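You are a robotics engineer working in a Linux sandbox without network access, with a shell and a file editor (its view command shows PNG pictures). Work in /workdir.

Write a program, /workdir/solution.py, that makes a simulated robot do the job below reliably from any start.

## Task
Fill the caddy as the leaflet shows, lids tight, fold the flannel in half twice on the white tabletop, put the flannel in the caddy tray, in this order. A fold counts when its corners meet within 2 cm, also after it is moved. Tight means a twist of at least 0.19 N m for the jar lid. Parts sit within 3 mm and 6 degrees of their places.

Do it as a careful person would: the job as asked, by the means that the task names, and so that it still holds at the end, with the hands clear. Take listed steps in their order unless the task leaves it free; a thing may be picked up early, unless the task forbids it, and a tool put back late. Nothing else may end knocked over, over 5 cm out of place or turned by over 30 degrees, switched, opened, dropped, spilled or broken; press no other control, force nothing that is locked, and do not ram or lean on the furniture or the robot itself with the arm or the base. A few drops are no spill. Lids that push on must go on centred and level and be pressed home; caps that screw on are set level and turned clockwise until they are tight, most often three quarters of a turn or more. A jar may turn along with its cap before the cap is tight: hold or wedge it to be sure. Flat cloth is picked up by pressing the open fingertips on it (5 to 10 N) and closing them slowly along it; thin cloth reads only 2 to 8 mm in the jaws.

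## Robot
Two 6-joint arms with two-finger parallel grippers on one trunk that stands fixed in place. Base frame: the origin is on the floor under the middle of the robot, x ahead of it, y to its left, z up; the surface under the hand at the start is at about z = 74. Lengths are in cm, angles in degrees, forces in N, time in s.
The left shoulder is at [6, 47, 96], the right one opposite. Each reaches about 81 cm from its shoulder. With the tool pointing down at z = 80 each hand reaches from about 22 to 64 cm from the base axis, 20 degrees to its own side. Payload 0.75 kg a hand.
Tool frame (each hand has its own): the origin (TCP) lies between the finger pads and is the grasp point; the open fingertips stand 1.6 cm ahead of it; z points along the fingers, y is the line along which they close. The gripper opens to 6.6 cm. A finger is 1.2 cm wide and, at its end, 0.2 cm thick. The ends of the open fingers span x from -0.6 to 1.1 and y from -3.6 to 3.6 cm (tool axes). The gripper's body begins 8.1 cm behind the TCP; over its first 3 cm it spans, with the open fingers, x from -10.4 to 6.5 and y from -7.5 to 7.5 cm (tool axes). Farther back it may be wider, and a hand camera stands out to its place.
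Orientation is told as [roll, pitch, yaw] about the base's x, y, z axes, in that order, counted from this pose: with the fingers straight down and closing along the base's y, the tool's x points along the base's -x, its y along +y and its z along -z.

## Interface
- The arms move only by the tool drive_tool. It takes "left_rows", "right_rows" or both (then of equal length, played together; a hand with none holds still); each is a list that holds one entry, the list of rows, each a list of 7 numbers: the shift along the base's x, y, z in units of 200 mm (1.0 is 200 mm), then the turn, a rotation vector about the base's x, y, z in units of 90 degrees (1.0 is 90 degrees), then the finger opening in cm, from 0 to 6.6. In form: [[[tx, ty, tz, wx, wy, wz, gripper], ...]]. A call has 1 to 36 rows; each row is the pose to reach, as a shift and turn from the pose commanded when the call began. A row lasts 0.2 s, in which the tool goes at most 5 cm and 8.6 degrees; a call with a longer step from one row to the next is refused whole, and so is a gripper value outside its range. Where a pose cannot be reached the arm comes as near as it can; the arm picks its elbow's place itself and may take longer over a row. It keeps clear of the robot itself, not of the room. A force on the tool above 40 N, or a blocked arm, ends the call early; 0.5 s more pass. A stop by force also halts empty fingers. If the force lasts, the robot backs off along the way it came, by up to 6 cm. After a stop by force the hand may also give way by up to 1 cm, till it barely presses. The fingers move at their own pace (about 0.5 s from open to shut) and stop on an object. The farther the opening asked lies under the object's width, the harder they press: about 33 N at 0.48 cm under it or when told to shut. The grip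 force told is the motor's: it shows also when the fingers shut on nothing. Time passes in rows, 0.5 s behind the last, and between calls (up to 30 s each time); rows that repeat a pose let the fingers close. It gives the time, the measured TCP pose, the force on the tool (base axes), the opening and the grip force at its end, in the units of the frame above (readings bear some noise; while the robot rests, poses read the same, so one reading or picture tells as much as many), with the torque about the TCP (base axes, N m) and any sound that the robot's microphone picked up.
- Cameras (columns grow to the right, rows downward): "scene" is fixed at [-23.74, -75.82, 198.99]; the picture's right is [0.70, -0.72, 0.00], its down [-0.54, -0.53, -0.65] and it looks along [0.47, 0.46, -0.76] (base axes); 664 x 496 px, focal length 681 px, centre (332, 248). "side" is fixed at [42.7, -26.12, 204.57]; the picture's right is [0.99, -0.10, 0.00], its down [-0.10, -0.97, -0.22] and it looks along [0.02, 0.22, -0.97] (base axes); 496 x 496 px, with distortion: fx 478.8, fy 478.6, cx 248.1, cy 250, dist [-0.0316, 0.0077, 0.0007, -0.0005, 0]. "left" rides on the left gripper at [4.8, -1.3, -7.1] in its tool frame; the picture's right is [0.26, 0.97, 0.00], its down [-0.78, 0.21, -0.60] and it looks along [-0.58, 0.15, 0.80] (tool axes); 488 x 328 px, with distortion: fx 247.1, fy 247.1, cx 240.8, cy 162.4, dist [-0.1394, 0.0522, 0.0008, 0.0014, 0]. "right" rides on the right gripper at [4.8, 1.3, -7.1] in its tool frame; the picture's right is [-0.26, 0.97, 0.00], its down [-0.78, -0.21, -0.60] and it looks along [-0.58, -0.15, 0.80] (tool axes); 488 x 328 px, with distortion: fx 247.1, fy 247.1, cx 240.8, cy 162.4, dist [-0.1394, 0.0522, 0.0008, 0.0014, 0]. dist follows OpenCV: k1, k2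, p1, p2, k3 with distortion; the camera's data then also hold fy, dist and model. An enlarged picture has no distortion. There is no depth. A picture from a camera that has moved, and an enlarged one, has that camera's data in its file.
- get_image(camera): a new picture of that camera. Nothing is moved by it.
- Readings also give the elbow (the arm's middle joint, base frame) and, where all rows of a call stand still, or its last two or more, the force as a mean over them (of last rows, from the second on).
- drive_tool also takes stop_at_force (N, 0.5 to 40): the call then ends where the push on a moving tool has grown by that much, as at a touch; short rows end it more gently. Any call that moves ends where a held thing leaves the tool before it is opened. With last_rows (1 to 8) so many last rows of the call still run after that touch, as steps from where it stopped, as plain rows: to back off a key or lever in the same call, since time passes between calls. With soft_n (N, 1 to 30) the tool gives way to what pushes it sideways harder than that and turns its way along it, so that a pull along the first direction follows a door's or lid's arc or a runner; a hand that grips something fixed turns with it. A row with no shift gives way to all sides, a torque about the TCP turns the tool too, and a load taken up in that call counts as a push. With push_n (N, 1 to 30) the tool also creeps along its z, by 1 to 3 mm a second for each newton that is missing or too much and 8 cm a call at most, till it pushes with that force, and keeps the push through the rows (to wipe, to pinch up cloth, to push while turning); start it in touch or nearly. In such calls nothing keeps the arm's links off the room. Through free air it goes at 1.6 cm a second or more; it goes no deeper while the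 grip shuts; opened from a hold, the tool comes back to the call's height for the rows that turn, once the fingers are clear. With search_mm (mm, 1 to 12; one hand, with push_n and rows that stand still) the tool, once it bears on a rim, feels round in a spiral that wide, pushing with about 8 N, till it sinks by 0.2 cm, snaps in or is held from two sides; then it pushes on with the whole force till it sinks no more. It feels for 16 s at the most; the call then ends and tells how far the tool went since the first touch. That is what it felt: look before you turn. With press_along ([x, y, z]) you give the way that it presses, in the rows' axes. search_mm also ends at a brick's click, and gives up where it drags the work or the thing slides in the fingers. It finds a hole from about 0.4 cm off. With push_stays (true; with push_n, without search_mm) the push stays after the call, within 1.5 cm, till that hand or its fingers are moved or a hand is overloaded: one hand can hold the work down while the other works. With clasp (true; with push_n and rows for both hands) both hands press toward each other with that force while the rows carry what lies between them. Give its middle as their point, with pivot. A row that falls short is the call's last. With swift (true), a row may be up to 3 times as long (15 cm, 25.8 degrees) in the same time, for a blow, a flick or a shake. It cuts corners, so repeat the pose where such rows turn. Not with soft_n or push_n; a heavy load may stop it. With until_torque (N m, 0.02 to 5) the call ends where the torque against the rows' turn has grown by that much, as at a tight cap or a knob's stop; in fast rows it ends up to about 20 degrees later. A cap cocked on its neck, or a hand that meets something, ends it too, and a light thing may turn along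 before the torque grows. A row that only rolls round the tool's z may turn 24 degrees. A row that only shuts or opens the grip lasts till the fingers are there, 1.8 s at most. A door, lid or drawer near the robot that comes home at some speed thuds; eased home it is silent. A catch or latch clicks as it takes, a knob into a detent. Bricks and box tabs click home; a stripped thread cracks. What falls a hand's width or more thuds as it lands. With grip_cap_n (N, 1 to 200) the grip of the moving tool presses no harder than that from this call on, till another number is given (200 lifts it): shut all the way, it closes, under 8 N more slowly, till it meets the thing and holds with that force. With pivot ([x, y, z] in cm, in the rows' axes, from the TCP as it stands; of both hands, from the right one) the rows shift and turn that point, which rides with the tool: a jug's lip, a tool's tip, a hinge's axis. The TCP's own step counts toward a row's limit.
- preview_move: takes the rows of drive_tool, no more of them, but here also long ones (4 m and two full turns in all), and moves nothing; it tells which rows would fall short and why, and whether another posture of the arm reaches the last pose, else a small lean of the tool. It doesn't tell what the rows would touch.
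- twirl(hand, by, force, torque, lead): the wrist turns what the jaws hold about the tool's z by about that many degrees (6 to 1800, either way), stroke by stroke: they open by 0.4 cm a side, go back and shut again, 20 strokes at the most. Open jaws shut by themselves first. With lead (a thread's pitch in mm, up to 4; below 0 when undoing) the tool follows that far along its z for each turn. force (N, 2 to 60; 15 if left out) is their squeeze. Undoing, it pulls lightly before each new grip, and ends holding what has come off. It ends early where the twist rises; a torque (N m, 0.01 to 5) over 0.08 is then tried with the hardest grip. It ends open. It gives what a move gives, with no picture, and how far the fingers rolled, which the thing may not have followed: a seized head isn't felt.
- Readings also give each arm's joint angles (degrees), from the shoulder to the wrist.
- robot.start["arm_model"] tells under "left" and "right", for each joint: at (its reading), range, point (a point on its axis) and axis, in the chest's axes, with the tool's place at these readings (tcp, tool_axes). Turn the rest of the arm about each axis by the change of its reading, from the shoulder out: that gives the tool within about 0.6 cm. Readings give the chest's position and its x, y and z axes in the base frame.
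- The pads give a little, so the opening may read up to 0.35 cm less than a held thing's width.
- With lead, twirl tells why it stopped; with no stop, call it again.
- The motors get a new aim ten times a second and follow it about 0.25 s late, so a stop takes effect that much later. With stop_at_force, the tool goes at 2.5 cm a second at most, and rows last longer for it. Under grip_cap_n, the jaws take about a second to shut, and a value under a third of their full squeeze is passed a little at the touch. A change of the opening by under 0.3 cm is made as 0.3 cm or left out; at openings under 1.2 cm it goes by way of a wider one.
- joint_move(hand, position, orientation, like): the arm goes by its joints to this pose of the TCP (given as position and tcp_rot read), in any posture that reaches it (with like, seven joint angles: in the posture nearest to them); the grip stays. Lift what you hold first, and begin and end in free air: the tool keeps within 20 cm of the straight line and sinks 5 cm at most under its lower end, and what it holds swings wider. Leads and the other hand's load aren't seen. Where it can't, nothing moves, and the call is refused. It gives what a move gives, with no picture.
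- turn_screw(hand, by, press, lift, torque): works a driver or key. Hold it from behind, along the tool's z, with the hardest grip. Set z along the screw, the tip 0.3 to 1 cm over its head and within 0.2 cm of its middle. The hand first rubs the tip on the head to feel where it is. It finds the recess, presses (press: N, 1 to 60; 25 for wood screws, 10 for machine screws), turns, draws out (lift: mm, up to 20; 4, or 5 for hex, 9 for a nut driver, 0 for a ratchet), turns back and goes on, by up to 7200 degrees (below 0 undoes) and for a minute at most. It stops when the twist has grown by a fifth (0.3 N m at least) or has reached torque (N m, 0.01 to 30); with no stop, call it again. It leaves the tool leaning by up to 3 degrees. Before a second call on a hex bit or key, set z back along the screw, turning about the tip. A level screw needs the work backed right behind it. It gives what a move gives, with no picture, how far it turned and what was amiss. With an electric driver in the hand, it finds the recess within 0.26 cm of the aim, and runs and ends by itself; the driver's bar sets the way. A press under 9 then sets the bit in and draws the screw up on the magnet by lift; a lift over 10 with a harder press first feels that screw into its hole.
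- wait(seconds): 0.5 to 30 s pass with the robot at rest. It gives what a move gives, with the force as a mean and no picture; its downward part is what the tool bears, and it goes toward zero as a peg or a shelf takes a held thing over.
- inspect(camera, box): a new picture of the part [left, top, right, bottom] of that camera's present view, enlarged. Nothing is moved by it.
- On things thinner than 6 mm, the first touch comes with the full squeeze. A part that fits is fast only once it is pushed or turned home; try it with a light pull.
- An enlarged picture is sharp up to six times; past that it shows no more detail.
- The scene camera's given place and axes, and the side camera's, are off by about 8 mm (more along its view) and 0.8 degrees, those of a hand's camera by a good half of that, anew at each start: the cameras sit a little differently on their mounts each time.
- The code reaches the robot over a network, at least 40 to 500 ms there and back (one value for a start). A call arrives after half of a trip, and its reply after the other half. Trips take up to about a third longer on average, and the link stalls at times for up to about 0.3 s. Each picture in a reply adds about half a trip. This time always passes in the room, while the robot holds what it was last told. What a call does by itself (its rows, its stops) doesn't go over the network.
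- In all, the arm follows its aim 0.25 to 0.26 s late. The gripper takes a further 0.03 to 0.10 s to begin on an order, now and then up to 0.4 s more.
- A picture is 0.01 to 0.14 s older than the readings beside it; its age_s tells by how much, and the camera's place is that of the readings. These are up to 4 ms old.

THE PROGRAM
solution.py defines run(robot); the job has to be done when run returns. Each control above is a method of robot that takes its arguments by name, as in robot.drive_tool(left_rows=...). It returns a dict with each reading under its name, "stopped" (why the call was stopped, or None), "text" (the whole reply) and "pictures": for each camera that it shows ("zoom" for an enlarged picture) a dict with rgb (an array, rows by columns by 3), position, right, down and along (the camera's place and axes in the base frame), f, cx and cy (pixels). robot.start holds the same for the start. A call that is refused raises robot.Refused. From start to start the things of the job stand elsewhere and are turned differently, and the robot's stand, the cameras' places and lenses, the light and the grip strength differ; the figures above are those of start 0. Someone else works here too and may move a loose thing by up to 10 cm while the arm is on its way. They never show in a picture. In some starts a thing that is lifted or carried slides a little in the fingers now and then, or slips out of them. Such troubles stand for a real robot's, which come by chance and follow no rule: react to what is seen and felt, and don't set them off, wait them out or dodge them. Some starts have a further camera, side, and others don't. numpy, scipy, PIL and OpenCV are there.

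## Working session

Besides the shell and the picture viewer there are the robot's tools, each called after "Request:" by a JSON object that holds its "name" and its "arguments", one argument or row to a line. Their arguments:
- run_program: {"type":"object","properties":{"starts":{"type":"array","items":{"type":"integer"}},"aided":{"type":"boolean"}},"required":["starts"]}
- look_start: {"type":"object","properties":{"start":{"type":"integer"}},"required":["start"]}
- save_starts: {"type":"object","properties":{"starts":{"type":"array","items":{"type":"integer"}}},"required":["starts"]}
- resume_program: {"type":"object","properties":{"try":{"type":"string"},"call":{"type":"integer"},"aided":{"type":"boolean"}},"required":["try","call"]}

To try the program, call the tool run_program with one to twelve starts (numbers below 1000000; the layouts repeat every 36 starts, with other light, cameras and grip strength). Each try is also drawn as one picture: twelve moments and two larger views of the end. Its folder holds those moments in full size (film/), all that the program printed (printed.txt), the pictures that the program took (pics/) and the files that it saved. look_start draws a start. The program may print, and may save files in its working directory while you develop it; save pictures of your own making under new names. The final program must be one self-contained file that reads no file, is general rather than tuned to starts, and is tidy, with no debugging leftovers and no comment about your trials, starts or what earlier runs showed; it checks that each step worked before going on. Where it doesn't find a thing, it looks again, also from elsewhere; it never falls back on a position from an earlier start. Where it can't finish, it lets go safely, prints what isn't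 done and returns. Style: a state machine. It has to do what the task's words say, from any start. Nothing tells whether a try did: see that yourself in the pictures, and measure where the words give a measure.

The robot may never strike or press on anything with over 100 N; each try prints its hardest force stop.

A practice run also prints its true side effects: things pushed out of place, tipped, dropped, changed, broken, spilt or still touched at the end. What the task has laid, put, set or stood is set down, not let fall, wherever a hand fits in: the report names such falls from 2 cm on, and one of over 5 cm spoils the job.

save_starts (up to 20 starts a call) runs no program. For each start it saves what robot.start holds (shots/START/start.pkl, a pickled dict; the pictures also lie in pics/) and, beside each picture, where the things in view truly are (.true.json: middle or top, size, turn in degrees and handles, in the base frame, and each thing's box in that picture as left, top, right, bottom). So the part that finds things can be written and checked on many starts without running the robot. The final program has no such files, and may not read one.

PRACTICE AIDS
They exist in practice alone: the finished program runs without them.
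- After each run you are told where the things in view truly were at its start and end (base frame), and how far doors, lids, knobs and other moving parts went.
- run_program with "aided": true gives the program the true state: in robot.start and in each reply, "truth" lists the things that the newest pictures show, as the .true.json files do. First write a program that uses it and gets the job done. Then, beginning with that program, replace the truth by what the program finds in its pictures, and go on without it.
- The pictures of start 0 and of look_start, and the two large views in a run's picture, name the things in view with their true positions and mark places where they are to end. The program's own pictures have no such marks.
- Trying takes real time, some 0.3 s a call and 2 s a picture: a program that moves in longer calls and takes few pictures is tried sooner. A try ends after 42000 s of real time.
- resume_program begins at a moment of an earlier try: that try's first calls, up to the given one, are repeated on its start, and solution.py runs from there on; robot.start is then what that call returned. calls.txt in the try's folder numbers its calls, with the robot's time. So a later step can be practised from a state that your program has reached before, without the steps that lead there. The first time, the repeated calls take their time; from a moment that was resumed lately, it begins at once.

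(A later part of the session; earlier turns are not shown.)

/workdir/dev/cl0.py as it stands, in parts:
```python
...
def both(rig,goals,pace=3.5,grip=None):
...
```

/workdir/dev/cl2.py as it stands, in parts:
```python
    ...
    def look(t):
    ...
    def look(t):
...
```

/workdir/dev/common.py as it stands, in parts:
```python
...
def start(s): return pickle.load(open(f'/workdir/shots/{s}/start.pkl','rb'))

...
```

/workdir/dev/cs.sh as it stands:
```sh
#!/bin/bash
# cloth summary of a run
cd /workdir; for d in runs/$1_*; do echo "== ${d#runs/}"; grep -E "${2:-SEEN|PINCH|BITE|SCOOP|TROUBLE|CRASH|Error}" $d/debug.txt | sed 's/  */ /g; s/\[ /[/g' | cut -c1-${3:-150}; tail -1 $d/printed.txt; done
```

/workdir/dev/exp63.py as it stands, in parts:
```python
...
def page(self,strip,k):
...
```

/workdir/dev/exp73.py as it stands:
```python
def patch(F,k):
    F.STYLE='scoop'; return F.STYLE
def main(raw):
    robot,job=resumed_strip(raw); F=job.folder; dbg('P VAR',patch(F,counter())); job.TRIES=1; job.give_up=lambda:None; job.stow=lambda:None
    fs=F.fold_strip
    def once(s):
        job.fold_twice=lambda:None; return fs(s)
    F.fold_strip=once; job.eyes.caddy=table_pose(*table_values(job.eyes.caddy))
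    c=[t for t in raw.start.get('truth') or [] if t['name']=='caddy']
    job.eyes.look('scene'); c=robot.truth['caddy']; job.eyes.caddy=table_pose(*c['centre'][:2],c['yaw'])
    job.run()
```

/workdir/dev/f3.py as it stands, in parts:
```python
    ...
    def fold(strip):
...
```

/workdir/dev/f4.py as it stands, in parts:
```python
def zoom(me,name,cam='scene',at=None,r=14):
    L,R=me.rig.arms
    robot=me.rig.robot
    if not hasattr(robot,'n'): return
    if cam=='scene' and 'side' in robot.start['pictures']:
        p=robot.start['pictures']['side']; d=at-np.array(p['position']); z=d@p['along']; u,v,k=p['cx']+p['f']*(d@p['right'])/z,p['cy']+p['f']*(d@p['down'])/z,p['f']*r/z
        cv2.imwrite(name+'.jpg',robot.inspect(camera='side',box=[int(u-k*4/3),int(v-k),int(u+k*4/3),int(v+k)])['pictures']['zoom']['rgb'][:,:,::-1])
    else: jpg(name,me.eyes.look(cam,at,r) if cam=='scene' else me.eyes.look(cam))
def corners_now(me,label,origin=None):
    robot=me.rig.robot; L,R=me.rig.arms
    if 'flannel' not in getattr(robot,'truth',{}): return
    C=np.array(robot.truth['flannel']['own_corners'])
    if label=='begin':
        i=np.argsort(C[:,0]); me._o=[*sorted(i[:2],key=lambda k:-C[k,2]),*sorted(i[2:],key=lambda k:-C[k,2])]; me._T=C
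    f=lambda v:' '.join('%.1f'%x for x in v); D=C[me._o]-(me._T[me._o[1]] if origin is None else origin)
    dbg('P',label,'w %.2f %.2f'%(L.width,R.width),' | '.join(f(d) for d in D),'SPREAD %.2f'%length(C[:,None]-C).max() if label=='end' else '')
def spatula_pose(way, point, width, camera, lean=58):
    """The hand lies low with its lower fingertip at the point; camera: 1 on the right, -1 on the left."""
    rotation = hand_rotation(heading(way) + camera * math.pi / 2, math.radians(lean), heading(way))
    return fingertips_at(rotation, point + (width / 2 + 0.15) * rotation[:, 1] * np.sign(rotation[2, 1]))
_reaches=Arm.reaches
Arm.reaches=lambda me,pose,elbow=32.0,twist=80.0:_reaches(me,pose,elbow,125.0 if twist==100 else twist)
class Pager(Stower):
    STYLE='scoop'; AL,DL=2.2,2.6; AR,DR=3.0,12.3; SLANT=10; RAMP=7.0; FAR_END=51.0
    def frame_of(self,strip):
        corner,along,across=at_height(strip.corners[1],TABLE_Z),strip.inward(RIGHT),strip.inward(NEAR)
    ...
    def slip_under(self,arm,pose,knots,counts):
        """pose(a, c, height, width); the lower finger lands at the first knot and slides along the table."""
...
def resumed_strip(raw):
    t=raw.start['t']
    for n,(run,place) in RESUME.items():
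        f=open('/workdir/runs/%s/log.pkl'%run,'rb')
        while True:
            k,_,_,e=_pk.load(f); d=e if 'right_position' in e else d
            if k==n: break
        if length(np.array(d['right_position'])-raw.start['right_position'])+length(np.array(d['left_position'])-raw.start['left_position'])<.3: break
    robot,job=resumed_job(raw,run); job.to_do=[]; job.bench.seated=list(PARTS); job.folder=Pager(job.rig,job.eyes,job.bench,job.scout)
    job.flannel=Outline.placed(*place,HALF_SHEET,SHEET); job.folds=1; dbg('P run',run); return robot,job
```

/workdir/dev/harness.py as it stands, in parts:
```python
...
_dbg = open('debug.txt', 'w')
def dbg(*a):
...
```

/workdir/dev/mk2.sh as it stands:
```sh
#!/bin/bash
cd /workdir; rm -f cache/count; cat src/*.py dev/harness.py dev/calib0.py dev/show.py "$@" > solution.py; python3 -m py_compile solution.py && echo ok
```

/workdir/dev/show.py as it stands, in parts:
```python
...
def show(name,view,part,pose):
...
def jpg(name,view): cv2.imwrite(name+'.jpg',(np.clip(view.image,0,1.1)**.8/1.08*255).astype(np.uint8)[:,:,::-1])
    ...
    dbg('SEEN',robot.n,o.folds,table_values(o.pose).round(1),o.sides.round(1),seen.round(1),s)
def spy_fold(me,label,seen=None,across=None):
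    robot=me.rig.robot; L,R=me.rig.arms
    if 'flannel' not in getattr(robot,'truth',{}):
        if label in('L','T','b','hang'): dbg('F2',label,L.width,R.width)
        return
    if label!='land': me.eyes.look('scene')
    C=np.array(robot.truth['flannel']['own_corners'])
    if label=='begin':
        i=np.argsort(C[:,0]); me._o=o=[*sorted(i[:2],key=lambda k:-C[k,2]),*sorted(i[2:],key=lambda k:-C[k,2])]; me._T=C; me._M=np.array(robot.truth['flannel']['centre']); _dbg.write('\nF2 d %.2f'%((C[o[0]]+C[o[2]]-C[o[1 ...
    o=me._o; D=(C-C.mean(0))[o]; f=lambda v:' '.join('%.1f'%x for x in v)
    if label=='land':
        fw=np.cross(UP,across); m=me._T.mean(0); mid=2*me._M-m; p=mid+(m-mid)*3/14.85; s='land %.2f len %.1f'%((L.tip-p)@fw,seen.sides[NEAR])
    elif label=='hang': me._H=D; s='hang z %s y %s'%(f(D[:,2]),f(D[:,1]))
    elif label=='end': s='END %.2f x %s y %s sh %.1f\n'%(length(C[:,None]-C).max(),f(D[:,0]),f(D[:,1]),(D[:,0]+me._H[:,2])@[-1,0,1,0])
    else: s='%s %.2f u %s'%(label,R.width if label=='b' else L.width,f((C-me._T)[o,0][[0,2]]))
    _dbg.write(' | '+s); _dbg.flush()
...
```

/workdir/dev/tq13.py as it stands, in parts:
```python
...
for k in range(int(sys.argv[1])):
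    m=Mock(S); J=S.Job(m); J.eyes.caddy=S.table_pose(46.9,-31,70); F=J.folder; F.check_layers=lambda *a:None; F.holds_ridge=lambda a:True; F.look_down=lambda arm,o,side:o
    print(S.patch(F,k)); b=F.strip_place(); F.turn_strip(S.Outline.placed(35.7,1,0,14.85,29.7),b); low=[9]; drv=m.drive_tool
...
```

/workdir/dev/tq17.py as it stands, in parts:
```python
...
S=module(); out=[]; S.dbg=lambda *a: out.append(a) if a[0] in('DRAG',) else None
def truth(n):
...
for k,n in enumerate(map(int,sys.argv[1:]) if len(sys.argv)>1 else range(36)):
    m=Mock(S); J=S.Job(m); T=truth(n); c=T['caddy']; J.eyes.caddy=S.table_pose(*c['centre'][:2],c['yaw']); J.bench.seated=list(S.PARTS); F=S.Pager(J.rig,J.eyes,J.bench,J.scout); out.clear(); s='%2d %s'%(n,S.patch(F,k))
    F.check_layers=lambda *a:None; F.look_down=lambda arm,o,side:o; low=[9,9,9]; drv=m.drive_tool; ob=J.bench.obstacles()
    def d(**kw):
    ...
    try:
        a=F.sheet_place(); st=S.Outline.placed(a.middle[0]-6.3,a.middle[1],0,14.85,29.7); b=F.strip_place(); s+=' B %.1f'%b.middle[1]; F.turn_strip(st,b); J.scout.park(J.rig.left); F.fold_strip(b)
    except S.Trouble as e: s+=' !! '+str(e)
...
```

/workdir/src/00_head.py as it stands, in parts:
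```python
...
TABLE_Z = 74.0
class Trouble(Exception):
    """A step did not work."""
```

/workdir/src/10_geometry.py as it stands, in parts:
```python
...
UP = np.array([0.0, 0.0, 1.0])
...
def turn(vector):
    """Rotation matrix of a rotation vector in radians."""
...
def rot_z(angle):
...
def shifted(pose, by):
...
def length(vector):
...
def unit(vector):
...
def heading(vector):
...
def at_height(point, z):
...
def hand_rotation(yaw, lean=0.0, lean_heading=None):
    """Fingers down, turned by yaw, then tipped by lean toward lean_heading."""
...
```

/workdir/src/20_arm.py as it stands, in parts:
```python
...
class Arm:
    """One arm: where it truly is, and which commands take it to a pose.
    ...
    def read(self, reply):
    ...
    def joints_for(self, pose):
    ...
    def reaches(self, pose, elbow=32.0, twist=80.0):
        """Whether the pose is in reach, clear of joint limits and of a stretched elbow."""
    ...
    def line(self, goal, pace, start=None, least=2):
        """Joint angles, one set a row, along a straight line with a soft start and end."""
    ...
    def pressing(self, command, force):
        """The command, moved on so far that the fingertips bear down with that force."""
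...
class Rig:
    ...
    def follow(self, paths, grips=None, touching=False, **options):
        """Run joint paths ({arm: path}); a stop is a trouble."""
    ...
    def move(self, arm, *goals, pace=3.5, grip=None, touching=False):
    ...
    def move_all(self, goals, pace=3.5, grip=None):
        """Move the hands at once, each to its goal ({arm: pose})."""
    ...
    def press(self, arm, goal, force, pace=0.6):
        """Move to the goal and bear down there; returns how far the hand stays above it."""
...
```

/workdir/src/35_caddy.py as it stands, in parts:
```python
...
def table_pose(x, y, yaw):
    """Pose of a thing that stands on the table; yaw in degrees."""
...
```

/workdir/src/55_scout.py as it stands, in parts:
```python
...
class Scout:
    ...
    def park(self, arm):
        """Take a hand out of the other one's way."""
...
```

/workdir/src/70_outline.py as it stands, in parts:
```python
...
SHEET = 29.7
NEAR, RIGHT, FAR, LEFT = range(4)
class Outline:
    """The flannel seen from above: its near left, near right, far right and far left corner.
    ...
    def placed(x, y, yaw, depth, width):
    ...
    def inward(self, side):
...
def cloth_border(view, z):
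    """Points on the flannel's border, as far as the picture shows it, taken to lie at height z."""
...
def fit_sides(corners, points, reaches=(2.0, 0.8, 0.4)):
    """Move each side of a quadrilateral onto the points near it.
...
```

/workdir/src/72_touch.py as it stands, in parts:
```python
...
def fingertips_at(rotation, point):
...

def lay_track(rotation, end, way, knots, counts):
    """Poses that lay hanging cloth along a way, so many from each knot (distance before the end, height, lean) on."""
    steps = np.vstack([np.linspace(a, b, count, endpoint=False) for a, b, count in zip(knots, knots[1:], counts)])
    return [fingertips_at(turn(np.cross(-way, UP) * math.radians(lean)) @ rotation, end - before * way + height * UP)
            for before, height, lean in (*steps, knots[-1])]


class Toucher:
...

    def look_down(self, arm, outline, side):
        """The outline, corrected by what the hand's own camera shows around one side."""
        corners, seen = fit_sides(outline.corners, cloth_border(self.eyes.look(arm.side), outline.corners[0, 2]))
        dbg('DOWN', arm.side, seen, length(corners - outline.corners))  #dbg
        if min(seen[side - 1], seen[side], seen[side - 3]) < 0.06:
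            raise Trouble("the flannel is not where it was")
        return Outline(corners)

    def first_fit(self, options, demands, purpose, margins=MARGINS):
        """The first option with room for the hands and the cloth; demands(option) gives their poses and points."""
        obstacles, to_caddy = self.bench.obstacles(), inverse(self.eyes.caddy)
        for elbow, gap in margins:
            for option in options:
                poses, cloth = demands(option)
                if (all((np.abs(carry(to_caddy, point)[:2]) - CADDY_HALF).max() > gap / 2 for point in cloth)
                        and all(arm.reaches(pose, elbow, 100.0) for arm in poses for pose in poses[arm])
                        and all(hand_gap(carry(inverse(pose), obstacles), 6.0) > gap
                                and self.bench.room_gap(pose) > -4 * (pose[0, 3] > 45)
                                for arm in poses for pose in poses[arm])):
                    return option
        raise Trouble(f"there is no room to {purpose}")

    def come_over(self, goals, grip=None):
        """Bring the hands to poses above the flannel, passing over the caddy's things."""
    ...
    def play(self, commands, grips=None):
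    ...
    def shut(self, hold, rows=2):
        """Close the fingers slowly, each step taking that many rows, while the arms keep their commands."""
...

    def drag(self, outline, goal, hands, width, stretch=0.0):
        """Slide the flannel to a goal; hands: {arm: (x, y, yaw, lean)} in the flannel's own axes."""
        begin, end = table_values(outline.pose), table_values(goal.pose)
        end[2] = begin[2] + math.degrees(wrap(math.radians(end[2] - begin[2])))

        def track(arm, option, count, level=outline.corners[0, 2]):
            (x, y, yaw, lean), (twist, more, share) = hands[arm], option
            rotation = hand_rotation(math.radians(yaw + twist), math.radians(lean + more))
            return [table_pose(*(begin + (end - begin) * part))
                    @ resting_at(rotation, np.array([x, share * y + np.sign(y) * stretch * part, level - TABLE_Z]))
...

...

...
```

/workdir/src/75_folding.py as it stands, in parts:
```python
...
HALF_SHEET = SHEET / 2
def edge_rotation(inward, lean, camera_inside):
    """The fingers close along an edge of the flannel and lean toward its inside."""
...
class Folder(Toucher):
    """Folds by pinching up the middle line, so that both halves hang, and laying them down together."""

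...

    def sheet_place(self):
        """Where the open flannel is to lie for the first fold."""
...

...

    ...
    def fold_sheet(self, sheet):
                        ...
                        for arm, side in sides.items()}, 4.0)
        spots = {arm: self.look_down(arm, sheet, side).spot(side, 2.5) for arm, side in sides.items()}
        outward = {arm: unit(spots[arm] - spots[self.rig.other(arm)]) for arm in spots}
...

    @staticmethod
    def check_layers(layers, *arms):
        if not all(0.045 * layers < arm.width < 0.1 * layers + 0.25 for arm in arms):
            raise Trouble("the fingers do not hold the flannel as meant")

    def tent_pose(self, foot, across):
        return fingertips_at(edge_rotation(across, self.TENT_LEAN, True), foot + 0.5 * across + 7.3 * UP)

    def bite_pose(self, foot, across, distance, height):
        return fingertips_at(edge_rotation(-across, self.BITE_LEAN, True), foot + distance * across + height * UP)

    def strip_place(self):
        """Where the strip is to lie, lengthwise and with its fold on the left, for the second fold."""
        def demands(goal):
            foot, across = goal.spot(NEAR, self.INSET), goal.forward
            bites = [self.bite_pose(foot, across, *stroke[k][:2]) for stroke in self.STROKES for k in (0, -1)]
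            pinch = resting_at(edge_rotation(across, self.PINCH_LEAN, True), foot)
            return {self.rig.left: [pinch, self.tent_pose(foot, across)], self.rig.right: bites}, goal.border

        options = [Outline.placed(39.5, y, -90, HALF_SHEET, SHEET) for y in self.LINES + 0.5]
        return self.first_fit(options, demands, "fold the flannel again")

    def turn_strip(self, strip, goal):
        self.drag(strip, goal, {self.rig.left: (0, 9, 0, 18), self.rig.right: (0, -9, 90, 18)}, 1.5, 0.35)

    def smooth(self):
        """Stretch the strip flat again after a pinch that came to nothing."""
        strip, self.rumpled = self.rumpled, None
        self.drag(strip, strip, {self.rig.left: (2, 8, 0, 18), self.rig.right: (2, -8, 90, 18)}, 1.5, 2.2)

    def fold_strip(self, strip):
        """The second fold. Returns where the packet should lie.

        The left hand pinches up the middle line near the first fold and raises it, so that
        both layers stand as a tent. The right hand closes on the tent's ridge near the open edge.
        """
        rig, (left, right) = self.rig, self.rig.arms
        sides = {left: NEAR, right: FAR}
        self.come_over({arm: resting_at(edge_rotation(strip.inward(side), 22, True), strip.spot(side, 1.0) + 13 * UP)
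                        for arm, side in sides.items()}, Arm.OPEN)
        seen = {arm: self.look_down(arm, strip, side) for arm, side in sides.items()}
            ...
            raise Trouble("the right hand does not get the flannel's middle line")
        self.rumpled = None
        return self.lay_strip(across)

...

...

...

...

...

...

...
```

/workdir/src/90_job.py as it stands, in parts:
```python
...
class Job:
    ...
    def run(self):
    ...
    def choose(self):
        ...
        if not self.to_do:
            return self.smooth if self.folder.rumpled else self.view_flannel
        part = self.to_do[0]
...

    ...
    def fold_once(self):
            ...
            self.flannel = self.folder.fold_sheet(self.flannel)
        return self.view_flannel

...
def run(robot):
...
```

View /workdir/view/m.png

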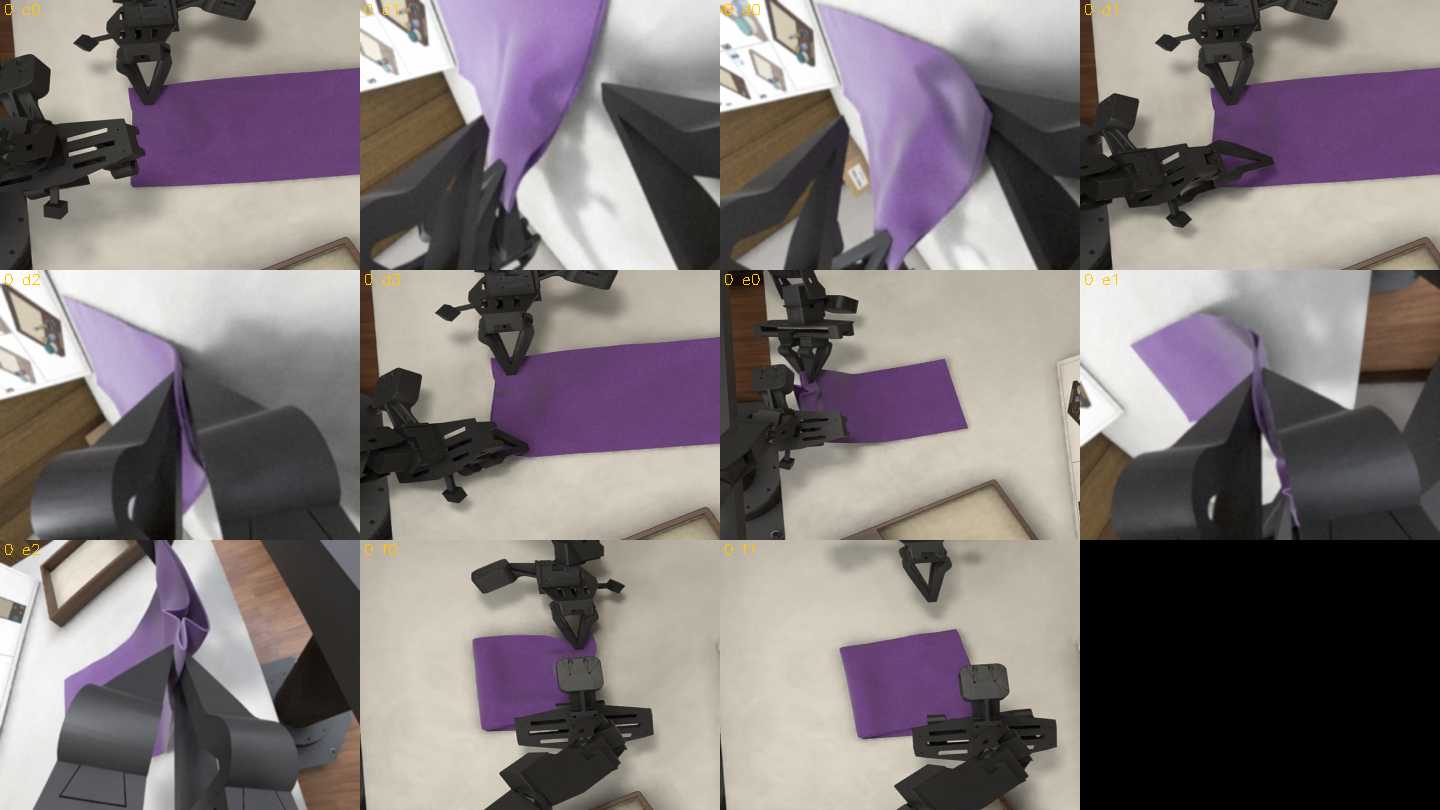

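```bash
cd /workdir && mkdir -p old && cp src/75_folding.py old/75_tent.py && cp src/77_stowing.py old/77_v1.py
python3 - <<'E'
s=open('src/72_touch.py').read()
s=s.replace('''def lay_track(''','''def spatula_at(way, point, width, lean):
    """The hand lies low, pointing along a way, with its lower fingertip at the point."""
    rotation = hand_rotation(heading(way) + math.pi / 2, math.radians(lean), heading(way))
    return fingertips_at(rotation, point + (width / 2 + 0.15) * rotation[:, 1] * np.sign(rotation[2, 1]))


def between(knots, counts):
    """Even steps from each knot to the next, so many each time; the last knot is the last step."""
    return np.vstack([np.linspace(a, b, count, endpoint=False) for a, b, count in zip(knots, knots[1:], counts)]
                     + [knots[-1]])


def lay_track(''')
s=s.replace('''    steps = np.vstack([np.linspace(a, b, count, endpoint=False) for a, b, count in zip(knots, knots[1:], counts)])
''','').replace("in (*steps, knots[-1])]","in between(knots, counts)]")
s=s.replace("        self.rumpled = None\n","")
a=s.index("    def look_down"); b=s.index("    def first_fit")
s=s[:a]+'''    def look_down(self, arm, outline, side, depth=SHEET):
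        """The outline, corrected by what the hand's own camera shows around one side, down to that depth."""
        points = cloth_border(self.eyes.look(arm.side), outline.corners[0, 2])
        points = points[(points - outline.spot(side, 0.0)) @ outline.inward(side) < depth]
        corners, seen = fit_sides(outline.corners, points, (3.5, 2.0, 0.8, 0.4))
        dbg('DOWN', arm.side, seen, length(corners - outline.corners))  #dbg
        if min(seen[side - 1], seen[side], seen[side - 3]) < 0.06:
            raise Trouble("the flannel is not where it was")
        return Outline(corners)

'''+s[b:]
s=s.replace('''    def drag(self''','''    def slip_under(self, arm, way, points, width, lean):
        """Slide the lower fingertip along the table through the points, and close on the cloth that lies on it."""
        rig = self.rig

        def pose(point, z, opening=width, leaning=lean):
            return spatula_at(way, at_height(point, z), opening, leaning)

        rig.move(arm, pose(points[0], TABLE_Z + 8, leaning=lean - 6), pose(points[0], TABLE_Z + 1.2), grip=width)
        rig.follow({arm: arm.line(pose(points[0], TABLE_Z + 0.6), 1.0, least=3)})
        rig.press(arm, pose(points[0], TABLE_Z - 0.1), 4.0, 0.3)
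        level = arm.lowest
        steps = between(points, np.ceil(length(np.diff(points, axis=0)) / 0.42).astype(int))
        self.play({arm: [arm.pressing(command, 2.0)
                         for command in arm.commands([arm.joints_for(pose(step, level)) for step in steps])]})
        parts = np.linspace(1, 0, 9)[1:]
        commands = arm.commands([arm.joints_for(pose(points[-1], level + 0.45 - 0.3 * part, part * width,
                                                     49 + (lean - 49) * part)) for part in parts])
        if rig.play({arm: commands + commands[-1:] * 2}, {arm: parts * width}):
            self.shut({arm: commands[-1]})
        dbg('SCOOP', arm.side, level - TABLE_Z, arm.width)  #dbg

    def drag(self''')
open('src/72_touch.py','w').write(s)

s=open('src/75_folding.py').read()
a=s.index('    """Folds by pinching'); b=s.index("    def sheet_place")
s=s[:a]+'''    """Makes the first fold by pinching up the middle line, and the second by turning one end over like a page."""

    LINES = np.arange(1.0, 24.0, 1.0)
    FAR_END = 51.0
    # The way of the strip's end while it is turned over. For the left hand, then for the right one: how far the
    # fingertips are from the far end, their height, the hand's lean to its own side, and how far it trails.
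    LIFTED = (28.7, 6.5, 60, 50, 28.4, 5.6, 8, 38)
    DRAWN = (21.5, 10.8, 60, 35, 21.5, 10.0, 8, 15)
    RISING = (DRAWN, (17.0, 10.8, 60, 0, 17.0, 10.0, 18, 0), (12.5, 8.9, 59, -25, 12.2, 7.9, 23, 0))
    SINKING = (RISING[-1], (9.0, 7.3, 58, -42, 8.7, 6.3, 26, 0), (3.2, 2.6, 54, -80, 4.2, 2.2, 30, 0),
               (2.2, 0.8, 50, -90, 3.2, 0.8, 30, 0))

'''+s[b:]
a=s.index("    def tent_pose")
s=s[:a]+'''    @staticmethod
    def entry(strip):
        """The right hand's heading, and its fingertip's way in under the raised end and along to the open corners."""
        corner, along, across = strip.corners[1], strip.inward(RIGHT), strip.inward(NEAR)
        return unit(along - 0.18 * across), np.array([corner + a * along + c * across
                                                      for a, c in ((-1, 7.2), (2, 6.8), (3, 8), (3, 11.7))])

    def page_poses(self, strip, knot):
        """Both hands with the strip's near end in their fingers, at a knot of its way to the far end."""
        left, right = self.rig.arms
        corner, back = at_height(strip.corners[3], TABLE_Z), strip.inward(LEFT)
        across = np.cross(UP, back)
        return {left: fingertips_at(edge_rotation(across, knot[2], True) @ rot_z(math.radians(knot[3])),
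                                    corner + knot[0] * back + knot[1] * UP - 12.7 * across),
                right: fingertips_at(turn(across * math.radians(knot[7])) @ edge_rotation(-across, knot[6], False),
                                     corner + knot[4] * back + knot[5] * UP - 2.1 * across)}

    def drawn_back(self, strip):
        """Where the strip's far end is to lie for both hands to reach it."""
        return Outline(strip.corners + (strip.spot(LEFT, 0.0)[0] - self.FAR_END) * strip.inward(LEFT))

    def strip_place(self):
        """Where the strip is to lie, lengthwise and with its fold on the left, for the second fold."""
        def demands(strip):
            way, points = self.entry(strip)
            turning = [self.page_poses(self.drawn_back(strip), knot) for knot in (*self.RISING, *self.SINKING)]
            poses = {arm: [both[arm] for both in turning] for arm in self.rig.arms}
            poses[self.rig.right] += [spatula_at(way, point, Arm.OPEN, 54) for point in points[::3]]
            return poses, strip.border

        options = [Outline.placed(48.5, y, -90, HALF_SHEET, SHEET) for y in self.LINES - 1]
        return self.first_fit(options, demands, "fold the flannel again")

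    def turn_strip(self, strip, goal):
        self.drag(strip, goal, {self.rig.left: (0, 8, 0, 28), self.rig.right: (0, -11, 90, 18)}, 1.5, 0.35)

    def take_end(self, strip):
        """Take both layers of the strip's near end by their faces; returns the strip as last seen.

        The left hand gets under the first fold and raises it, so that the right one can get under the open corners.
        """
        rig, (left, right) = self.rig, self.rig.arms
        along, across = strip.inward(RIGHT), strip.inward(NEAR)
        self.come_over({left: spatula_at(across, strip.corners[1] + 4 * along + 14 * UP, 5.0, 24),
                        right: spatula_at(along, strip.corners[2] + 4 * across + 14 * UP, 5.0, 24)}, 5.0)
        strip = self.look_down(left, strip, RIGHT)
        spy_fold(self, 'begin')  #dbg
        along, across = strip.inward(RIGHT), strip.inward(NEAR)
        spot = strip.corners[1] + 2.2 * along
        self.slip_under(left, across, np.array([spot - 1.5 * across, spot + 2.6 * across]), 5.0, 58)
        spy_fold(self, 'grip', left)  #dbg
        self.check_layers(2, left)
        rig.move(left, spatula_at(across, spot + along + 3.5 * across + 5.5 * UP, 0.0, 52), pace=1.0)
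        spy_fold(self, 'ramp', left)  #dbg
        self.slip_under(right, *self.entry(strip), Arm.OPEN, 54)
        spy_fold(self, 'clamp', right)  #dbg
        self.check_layers(2, left, right)
        return strip

    def turn_page(self, strip, knots, counts):
        left, right = self.rig.arms
        poses = [self.page_poses(strip, knot) for knot in between(knots, counts)[1:]]
        self.rig.follow({arm: [arm.joints_for(both[arm]) for both in poses] for arm in (left, right)})
        self.check_layers(2, left, right)

    def fold_strip(self, strip):
        """The second fold. Returns where the packet should lie."""
        rig, (left, right) = self.rig, self.rig.arms
        strip = self.take_end(strip)
        rig.move_all(self.page_poses(strip, self.LIFTED), 1.0)
        strip = self.drawn_back(strip)
        rig.move_all(self.page_poses(strip, self.DRAWN), 1.0)
        spy_fold(self, 'back')  #dbg
        self.turn_page(strip, self.RISING, (6, 5))
        strip = self.look_down(right, strip, LEFT, 9.0)
        spy_fold(self, 'seen', strip)  #dbg
        rig.move_all(self.page_poses(strip, self.SINKING[0]), 0.8)
        self.turn_page(strip, self.SINKING, (4, 8, 4))
        spy_fold(self, 'laid')  #dbg
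        self.let_page_go(-strip.inward(LEFT))
        spy_fold(self, 'end')  #dbg
        return Outline.placed(*strip.spot(LEFT, HALF_SHEET / 2)[:2], math.degrees(heading(-strip.inward(LEFT))),
                              HALF_SHEET, HALF_SHEET)

    def let_page_go(self, along):
        """The left hand draws its finger out sideways; then the right one opens and tips its corners over."""
        rig, (left, right) = self.rig, self.rig.arms
        aside, begin = np.cross(UP, along), left.pose
        upper, widths = begin[:3, 1] * np.sign(begin[2, 1]), [1.0, 1.5] + [2.0] * 7
        rig.play({left: left.commands([left.joints_for(shifted(begin, width / 2 * upper + 0.7 * max(k - 2, 0) * aside))
                                       for k, width in enumerate(widths)])}, {left: widths})
        begin, widths = right.pose, [1, 2, 3, 4, 5, 6, 6, 6, 6]
        rig.play({right: right.commands([right.joints_for(shifted(begin, 0.1 * k * UP + 0.5 * (k + 1) * along))
                                         for k in range(9)])}, {right: widths})
        rig.move_all({arm: shifted(arm.pose, 7 * UP + sign * 2 * aside - along)
                      for arm, sign in ((left, 1), (right, -1))}, 1.5)
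'''
open('src/75_folding.py','w').write(s)
s=open('src/90_job.py').read()
s=s.replace("return self.smooth if self.folder.rumpled else self.view_flannel","return self.view_flannel").replace('''    def smooth(self):
        self.folder.smooth()
        return self.view_flannel

''','')
open('src/90_job.py','w').write(s)
s=open('src/72_touch.py').read().replace("arm.reaches(pose, elbow, 100.0)","arm.reaches(pose, elbow, 125.0)"); open('src/72_touch.py','w').write(s)
s=open('dev/show.py').read(); a=s.index("def spy_fold")
s=s[:a]+'''def zoom(me,name,cam='scene',at=None,r=14):
    robot=me.rig.robot
    if cam=='scene' and 'side' in robot.start['pictures']:
        p=robot.start['pictures']['side']; d=at-np.array(p['position']); z=d@p['along']; u,v,k=p['cx']+p['f']*(d@p['right'])/z,p['cy']+p['f']*(d@p['down'])/z,p['f']*r/z
        cv2.imwrite(name+'.jpg',robot.inspect(camera='side',box=[int(u-k*4/3),int(v-k),int(u+k*4/3),int(v+k)])['pictures']['zoom']['rgb'][:,:,::-1])
    else: jpg(name,me.eyes.look(cam,at,r) if cam=='scene' else me.eyes.look(cam))
def spy_fold(me,label,what=None):
    robot=me.rig.robot; L,R=me.rig.arms
    if 'flannel' not in getattr(robot,'truth',{}): return
    if isinstance(what,Arm): zoom(me,label,what.side)
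    elif label in('back','laid','end','hang','tray'): zoom(me,label,at=R.tip*[1,1,0]+[{'back':10}.get(label,-5),6*(label!='tray'),75],r=17)
    C=np.array(robot.truth['flannel']['own_corners']); f=lambda v:' '.join('%.1f'%x for x in v)
    if label=='begin':
        i=np.argsort(C[:,0]); me._o=[*sorted(i[:2],key=lambda k:-C[k,2]),*sorted(i[2:],key=lambda k:-C[k,2])]; me._T=C[me._o]; _dbg.write('\\nF2'); return
    C=C[me._o]; Q,E=C[:2].mean(0),C[2:].mean(0)
    if label in('grip','ramp'): s='%.2f Q %s'%(L.width,f((Q-me._T[:2].mean(0))[:2]))
    elif label=='clamp': s='%.2f Q-tip %s d %s'%(R.width,f(Q-R.tip),f(C[0]-C[1]))
    elif label=='back': s='E %s'%f(E[:2])
    elif label=='seen': s='err %s yaw %.0f'%(f((what.corners[3]-E)[:2]),math.degrees(heading(-what.inward(LEFT)))); me._E=E
    elif label=='laid': s='Q-tip %s Emoved %s'%(f(Q-R.tip),f((E-me._E)[:2]))
    else: s='SPREAD %.2f Q-E %s Emoved %s'%(length(C[:,None]-C).max(),f(Q-E),f((E-me._E)[:2]))
    _dbg.write(' | %s %s'%(label,s)+'\\n'*(label=='end')); _dbg.flush()
'''
open('dev/show.py','w').write(s)
s=open('dev/f4.py').read(); a=s.index("RESUME="); open('dev/f5.py','w').write(s[a:].replace(" job.folder=Pager(job.rig,job.eyes,job.bench,job.scout)","").replace("dbg('P run',run); return","job.eyes.look('scene'); c=robot.truth['caddy']; job.eyes.caddy=table_pose(*c['centre'][:2],c['yaw']); return"))
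open('dev/exp74.py','w').write('''def main(raw):
    robot,job=resumed_strip(raw); job.TRIES=1; job.give_up=lambda:None; job.stow=lambda:None; job.run()
''')
s=open('dev/tq17.py').read().replace("F=S.Pager(J.rig,J.eyes,J.bench,J.scout)","F=J.folder").replace("'%2d %s'%(n,S.patch(F,k))","'%2d'%n").replace("lambda arm,o,side:o","lambda arm,o,*a:o; S.spy_fold=lambda *a:None").replace("F.turn_strip(st,b);","J.scout.park(J.rig.right); F.turn_strip(st,b); J.scout.park(J.rig.right);"); open('dev/tq17.py','w').write(s)
E
dev/mk2.sh dev/f5.py dev/exp74.py && python3 dev/tq17.py 0 1 3 9 5 14 24 | cut -c1-130 | tail -30
```

```text
ok
HANDS 0.2 (array([32.6, 20.4, 74.3]), array([33.6,  5.5, 74.9]))
HANDS 0.2 (array([33.6, 20.4, 74.3]), array([33.9,  5.5, 76.5]))
HANDS 0.7 (array([56.9,  7.8, 79.8]), array([40.6,  7.4, 80.9]))
HANDS 0.6 (array([56.9,  7.8, 80.4]), array([40.6,  7.9, 86.2]))
HANDS 0.1 (array([37.2, 11.9, 81.8]), array([37. ,  7.5, 78.2]))
REACH right [52.3  0.6 77. ] [ 39.  70.  32.  26.  60. -61.]
REACH right [52.7  0.6 77.1] [ 39.  72.  27.  26.  63. -60.]
REACH right [53.1  0.6 79.7] [ 39.  68.  31.  26.  62. -61.]
14 B 7.0 [[(45, 0, 1.0), (45, 0, 0.65)]] body/obst/room [-1.6  1.6 -1. ]
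REACH right [33.3  6.8 88.5] [ 58.  57.  33.  17.  85. -78.]
HANDS 0.0 (array([32.6, 21.4, 87.7]), array([33.3,  6.8, 88.5]))
HANDS 0.0 (array([32.6, 21.4, 87.7]), array([33.3,  6.8, 88.5]))
HANDS 0.2 (array([32.6, 21.5, 77.7]), array([33.5,  6.5, 78. ]))
HANDS 0.2 (array([32.6, 21.4, 76.5]), array([33.8,  6.9, 77.9]))
HANDS 0.2 (array([32.7, 21.4, 76.9]), array([33.8,  6.9, 78.4]))
HANDS 0.3 (array([32.7, 21.4, 76.7]), array([33.8,  6.9, 78.2]))
HANDS 0.1 (array([32.7, 21.3, 75.3]), array([33.9,  7. , 77.5]))
HANDS 0.2 (array([32.6, 21.4, 74.2]), array([33.6,  6.5, 74.9]))
HANDS 0.2 (array([40.8, 19.3, 74.3]), array([34.7,  5.6, 76.4]))
HANDS 0.7 (array([56.9,  8.8, 79.8]), array([40.6,  8.4, 81. ]))
HANDS 0.6 (array([56.8,  8.8, 80.3]), array([40.6,  9. , 86.3]))
HANDS 0.2 (array([37.2, 12.9, 81.8]), array([37. ,  8.5, 78. ]))
REACH right [51.3  1.6 76.7] [ 41.  70.  33.  26.  59. -60.]
REACH right [51.7  1.6 76.8] [ 40.  72.  29.  25.  61. -59.]
REACH right [52.2  1.6 76.9] [ 40.  74.  24.  25.  64. -58.]
REACH right [52.7  1.5 77. ] [ 40.  78.  16.  24.  67. -57.]
REACH right [53.   1.4 79.6] [ 39.  72.  24.  25.  65. -58.]
REACH right [52.8  1.1 80.7] [ 39.  68.  29.  25.  63. -58.]
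REACH right [52.6  0.7 81.8] [ 39.  65.  33.  25.  63. -58.]
24 B 8.0 [[(45, 0, 1.0), (45, 0, 0.65)]] body/obst/room [-1.9  1.4 -1. ]
```

Request:
{"name": "resume_program", "arguments": {
  "try": "083_start0",
  "call": 415,
  "aided": true
}}

```text
start 0: the program ran to its end; ended at 704 s after 42 calls; force stops 0; side effects: flannel is still touched; picture: runs/098_start0/film.png
truly, at the start (base frame, cm): caddy middle [44.4, -29.0, 75.5], turned -68.0 degrees; soaking jar middle [36.8, 34.5, 76.8], turned 49.0 degrees; ring sieve middle [37.9, 56.6, 76.3], turned -4.0 degrees; silver wash bottle middle [39.3, 24.6, 78.5], turned 122.0 degrees; eye loupe middle [27.8, 15.1, 76.2], turned 4.0 degrees; ring brush middle [43.7, 37.4, 78.5], turned -106.0 degrees; jar lid middle [26.2, 40.6, 74.7], turned 100.0 degrees; bottle cap middle [53.2, 44.6, 75.0], turned -69.0 degrees; flannel middle [48.2, 4.5, 74.2], its own corners [[31.9, 17.2, 74.1], [34.9, -11.2, 74.3], [64.5, -8.3, 74.1], [61.6, 20.2, 74.1]], 96% lying open; white tabletop top [56.2, 7.5, 74.0], turned -90.0 degrees; caddy tray top [48.7, -27.3, 74.8], turned -68.0 degrees; leaflet middle [75.6, -12.2, 87.3], turned -93.0 degrees
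truly, at the end (base frame, cm): caddy middle [44.4, -29.0, 75.5], turned -68.0 degrees; soaking jar middle [32.7, -26.7, 77.6], turned -164.0 degrees; silver wash bottle middle [33.5, -34.1, 79.3], turned 78.0 degrees; eye loupe middle [36.0, -40.3, 77.0], turned -6.0 degrees; ring brush middle [39.3, -35.2, 79.4], turned 154.0 degrees; jar lid middle [32.7, -26.7, 80.0], turned 170.0 degrees; bottle cap middle [33.5, -34.1, 83.4], turned -130.0 degrees; flannel middle [39.7, 3.0, 76.8], its own corners [[50.5, -2.3, 74.1], [38.1, -5.1, 85.0], [38.6, -5.3, 85.1], [50.8, -2.8, 74.2]], 30% lying open; white tabletop top [56.2, 7.5, 74.0], turned -90.0 degrees; caddy tray top [48.7, -27.2, 74.8], turned -68.0 degrees; leaflet middle [75.6, -12.2, 87.3], turned -93.0 degrees
fold_twice: the flannel is not where it was
```

Request:
{"name": "resume_program", "arguments": {
  "try": "083_start3",
  "call": 480,
  "aided": true
}}

```text
start 3: the program ran to its end; ended at 795 s after 42 calls; force stops 0; side effects: flannel is still touched; picture: runs/099_start3/film.png
truly, at the start (base frame, cm): caddy middle [41.8, -29.3, 75.5], turned -23.0 degrees; soaking jar middle [48.2, 29.2, 76.8], turned -158.0 degrees; ring sieve middle [60.0, 41.0, 76.3], turned 7.0 degrees; silver wash bottle middle [27.0, 12.1, 78.5], turned 128.0 degrees; eye loupe middle [34.7, 34.4, 76.2], turned -81.0 degrees; ring brush middle [29.8, 41.8, 78.5], turned -53.0 degrees; jar lid middle [46.7, 53.1, 74.7], turned 41.0 degrees; bottle cap middle [40.8, 40.8, 75.0], turned 143.0 degrees; flannel middle [50.0, 5.5, 74.2], its own corners [[34.7, 19.3, 74.1], [35.7, -9.2, 74.3], [65.3, -8.5, 74.1], [64.4, 20.2, 74.1]], 97% lying open; white tabletop top [56.2, 7.5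, 74.0], turned -90.0 degrees; caddy tray top [43.5, -25.0, 74.8], turned -23.0 degrees
truly, at the end (base frame, cm): caddy middle [41.8, -29.3, 75.5], turned -23.0 degrees; soaking jar middle [31.9, -36.0, 77.6], turned -48.0 degrees; ring sieve middle [32.0, -36.1, 77.5], turned 177.0 degrees; silver wash bottle middle [37.9, -40.6, 79.3], turned 38.0 degrees; eye loupe middle [44.0, -43.3, 77.0], turned -83.0 degrees; ring brush middle [42.8, -37.3, 79.4], turned 84.0 degrees; jar lid middle [31.9, -36.0, 80.0], turned 73.0 degrees; bottle cap middle [37.9, -40.6, 83.4], turned 147.0 degrees; flannel middle [40.6, 2.5, 76.8], its own corners [[51.6, -2.2, 74.1], [39.4, -5.1, 85.4], [39.9, -5.3, 85.1], [51.9, -2.6, 74.2]], 29% lying open; white tabletop top [56.2, 7.5, 74.0], turned -90.0 degrees; caddy tray top [43.6, -25.1, 74.8], turned -23.0 degrees; leaflet middle [78.0, -13.1, 87.3], turned -89.0 degrees
fold_twice: the flannel is not where it was
```

```bash
cd /workdir && cat runs/098_*/debug.txt runs/099_*/debug.txt | grep -vE '^DOWN|^$' | cut -c1-260;  dev/pm.sh 230 4 '098_start0/clamp.jpg' '098_start0/back.jpg' '098_start0/laid.jpg' '098_start0/end.jpg' '099_start3/clamp.jpg' '099_start3/back.jpg' '099_start3/laid.jpg' '099_start3/end.jpg'
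```

```text
SEEN 3 1 [36.4  1.8 -1.3] [30.1 14.6 30.  14.7] [1.  0.9 0.9 1. ] true gaps [0.5 0.5]
DRAG [36.44  1.81 -1.26] [ 48.5   2.  -90. ] [(45, 0, 1.0), (0, 0, 1.0)]
SEEN 18 1 [ 48.8   2.  -90.2] [30.  15.  30.  14.7] [1. 1. 1. 1.] true gaps [0.5 0.5]
F2SCOOP left -0.02 0.25
 | grip 0.25 Q 0.0 -0.6 | ramp 0.25 Q -0.4 1.0SCOOP right 0.26 0.24
 | clamp 0.24 Q-tip -2.9 -2.3 2.4 d 0.0 -0.3 0.2 | back E 50.7 -2.5DOWN right [0.   0.   0.31 1.  ] [1.81 1.06 0.78 2.31]
TROUBLE 39 fold_twice the flannel is not where it was [(array([38.22,  8.61, 83.87]), 0.22), (array([38.26, -3.22, 83.3 ]), 0.22)]
SEEN 3 1 [36.5  6.   1.7] [30.4 14.8 29.8 14.9] [1.  0.5 0.9 1. ] true gaps [0.5 0.5]
DRAG [36.46  5.95  1.74] [ 48.5   3.  -90. ] [(45, 0, 1.0), (0, 0, 1.0)]
SEEN 18 1 [ 48.9   3.5 -87. ] [29.3 15.1 30.2 15. ] [1.  1.  0.8 0.5] true gaps [0.5 0.6]
F2SCOOP left -0.17 0.26
 | grip 0.26 Q -0.2 0.0 | ramp 0.23 Q -0.6 1.7SCOOP right 0.2 0.23
 | clamp 0.23 Q-tip -2.6 -2.3 2.7 d 0.0 -0.3 0.2 | back E 51.8 -2.4DOWN right [0.   0.   0.38 1.  ] [2.4  2.08 2.43 2.35]
TROUBLE 39 fold_twice the flannel is not where it was [(array([37.55,  8.33, 83.84]), 0.2), (array([38.87, -3.29, 83.13]), 0.23)]
```

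View /workdir/view/m.png

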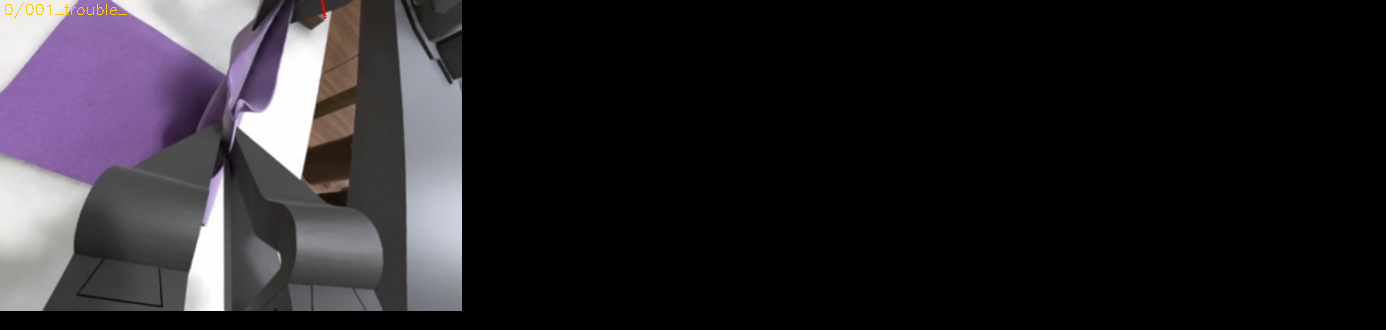

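```bash
cd /workdir && ls runs/098_start0/pics | tail -8 | tr '\n' ' '; dev/pm.sh 330 3 '098_start0/pics/039_right.png' '099_start3/pics/039_right.png' '098_start0/001_trouble_.jpg'
```

```text
506_right.json 506_right.png 507_left.json 507_left.png 508_right.json 508_right.png 509_scene.json 509_scene.png 
```

View /workdir/view/m.png

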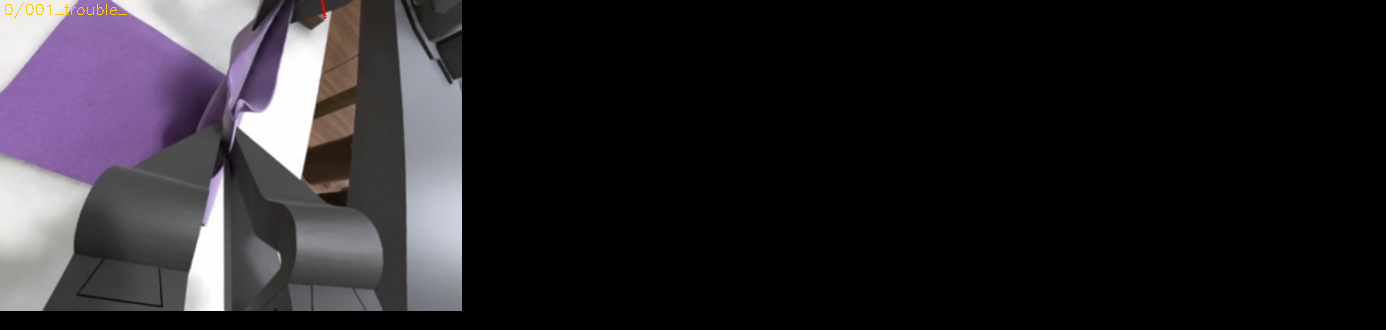

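```bash
cd /workdir && dev/pm.sh 300 2 '098_start0/pics/506_right.png' '099_start3/002_trouble_.jpg'
```

```text
(no output)
```

View /workdir/view/m.png

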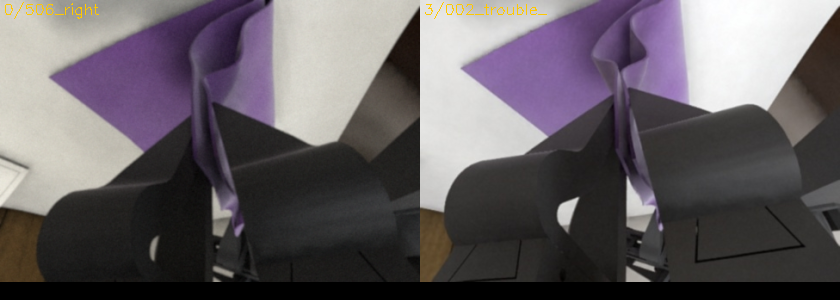

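```bash
cd /workdir && python3 - <<'E'
s=open('src/72_touch.py').read()
s=s.replace('''    def look_down(self, arm, outline, side, depth=SHEET):
        """The outline, corrected by what the hand's own camera shows around one side, down to that depth."""
        points = cloth_border(self.eyes.look(arm.side), outline.corners[0, 2])
        points = points[(points - outline.spot(side, 0.0)) @ outline.inward(side) < depth]
''','''    def look_down(self, arm, outline, sides, depth=SHEET):
        """The outline, corrected by what the hand's camera shows of these sides, within that depth of the first."""
        points = cloth_border(self.eyes.look(arm.side), outline.corners[0, 2])
        points = points[(points - outline.spot(sides[0], 0.0)) @ outline.inward(sides[0]) < depth]
''').replace("if min(seen[side - 1], seen[side], seen[side - 3]) < 0.06:","if seen[list(sides)].min() < 0.06:")
open('src/72_touch.py','w').write(s)
s=open('src/75_folding.py').read()
s=s.replace("self.look_down(arm, sheet, side).spot(side, 2.5) for arm, side in sides.items()}","self.look_down(arm, sheet, (side, NEAR, FAR)).spot(side, 2.5) for arm, side in sides.items()}")
s=s.replace("self.look_down(left, strip, RIGHT)","self.look_down(left, strip, (RIGHT, NEAR, FAR))").replace("self.look_down(right, strip, LEFT, 9.0)","self.look_down(right, strip, (LEFT, FAR), 9.0)")
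s=s.replace("DRAWN = (21.5, 10.8, 60, 35, 21.5, 10.0, 8, 15)","DRAWN = (21.0, 10.8, 60, 35, 22.0, 10.0, 8, 15)")
open('src/75_folding.py','w').write(s)
s=open('dev/cs.sh').read(); open('dev/f2.sh','w').write('''#!/bin/bash
# page-turn summary of runs
cd /workdir; for r in "$@"; do for d in runs/${r}_*; do echo -n "${d#runs/}: "; tr '\\n' '~' < $d/debug.txt | sed 's/DOWN[^~]*~//g; s/SCOOP [a-z]* [-0-9.]* [-0-9.]*~//g; s/DRAG[^~]*~//g; s/SEEN [0-9]* [01] [^~]*~//g; s/PINCH1[^~]*~//g; s/~/ /g; s/  */ /g; s/\\[(array[^~]*)\\]//' | cut -c1-${W:-520}; echo; done; done
''')
E
chmod +x dev/f2.sh; dev/mk2.sh dev/f5.py dev/exp74.py
```

```text
ok
```

Request:
{"name": "resume_program", "arguments": {
  "try": "083_start0",
  "call": 415,
  "aided": true
}}

```text
start 0: the program ran to its end; ended at 730 s after 50 calls; force stops 0; side effects: none; picture: runs/100_start0/film.png
truly, at the start (base frame, cm): caddy middle [44.4, -29.0, 75.5], turned -68.0 degrees; soaking jar middle [36.8, 34.5, 76.8], turned 49.0 degrees; ring sieve middle [37.9, 56.6, 76.3], turned -4.0 degrees; silver wash bottle middle [39.3, 24.6, 78.5], turned 122.0 degrees; eye loupe middle [27.8, 15.1, 76.2], turned 4.0 degrees; ring brush middle [43.7, 37.4, 78.5], turned -106.0 degrees; jar lid middle [26.2, 40.6, 74.7], turned 100.0 degrees; bottle cap middle [53.2, 44.6, 75.0], turned -69.0 degrees; flannel middle [48.2, 4.5, 74.2], its own corners [[31.9, 17.2, 74.1], [34.9, -11.2, 74.3], [64.5, -8.3, 74.1], [61.6, 20.2, 74.1]], 96% lying open; white tabletop top [56.2, 7.5, 74.0], turned -90.0 degrees; caddy tray top [48.7, -27.3, 74.8], turned -68.0 degrees; leaflet middle [75.6, -12.2, 87.3], turned -93.0 degrees
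truly, at the end (base frame, cm): caddy middle [44.4, -29.0, 75.5], turned -68.0 degrees; soaking jar middle [32.7, -26.7, 77.6], turned -164.0 degrees; silver wash bottle middle [33.5, -34.1, 79.3], turned 78.0 degrees; eye loupe middle [36.0, -40.3, 77.0], turned -6.0 degrees; ring brush middle [39.3, -35.2, 79.4], turned 154.0 degrees; jar lid middle [32.7, -26.7, 80.0], turned 170.0 degrees; bottle cap middle [33.5, -34.1, 83.4], turned -130.0 degrees; flannel middle [44.1, 2.4, 74.4], its own corners [[52.0, -3.0, 74.1], [52.0, -3.2, 74.8], [52.3, -2.8, 74.4], [52.3, -3.4, 74.3]], 26% lying open; white tabletop top [56.2, 7.5, 74.0], turned -90.0 degrees; caddy tray top [48.7, -27.2, 74.8], turned -68.0 degrees
```

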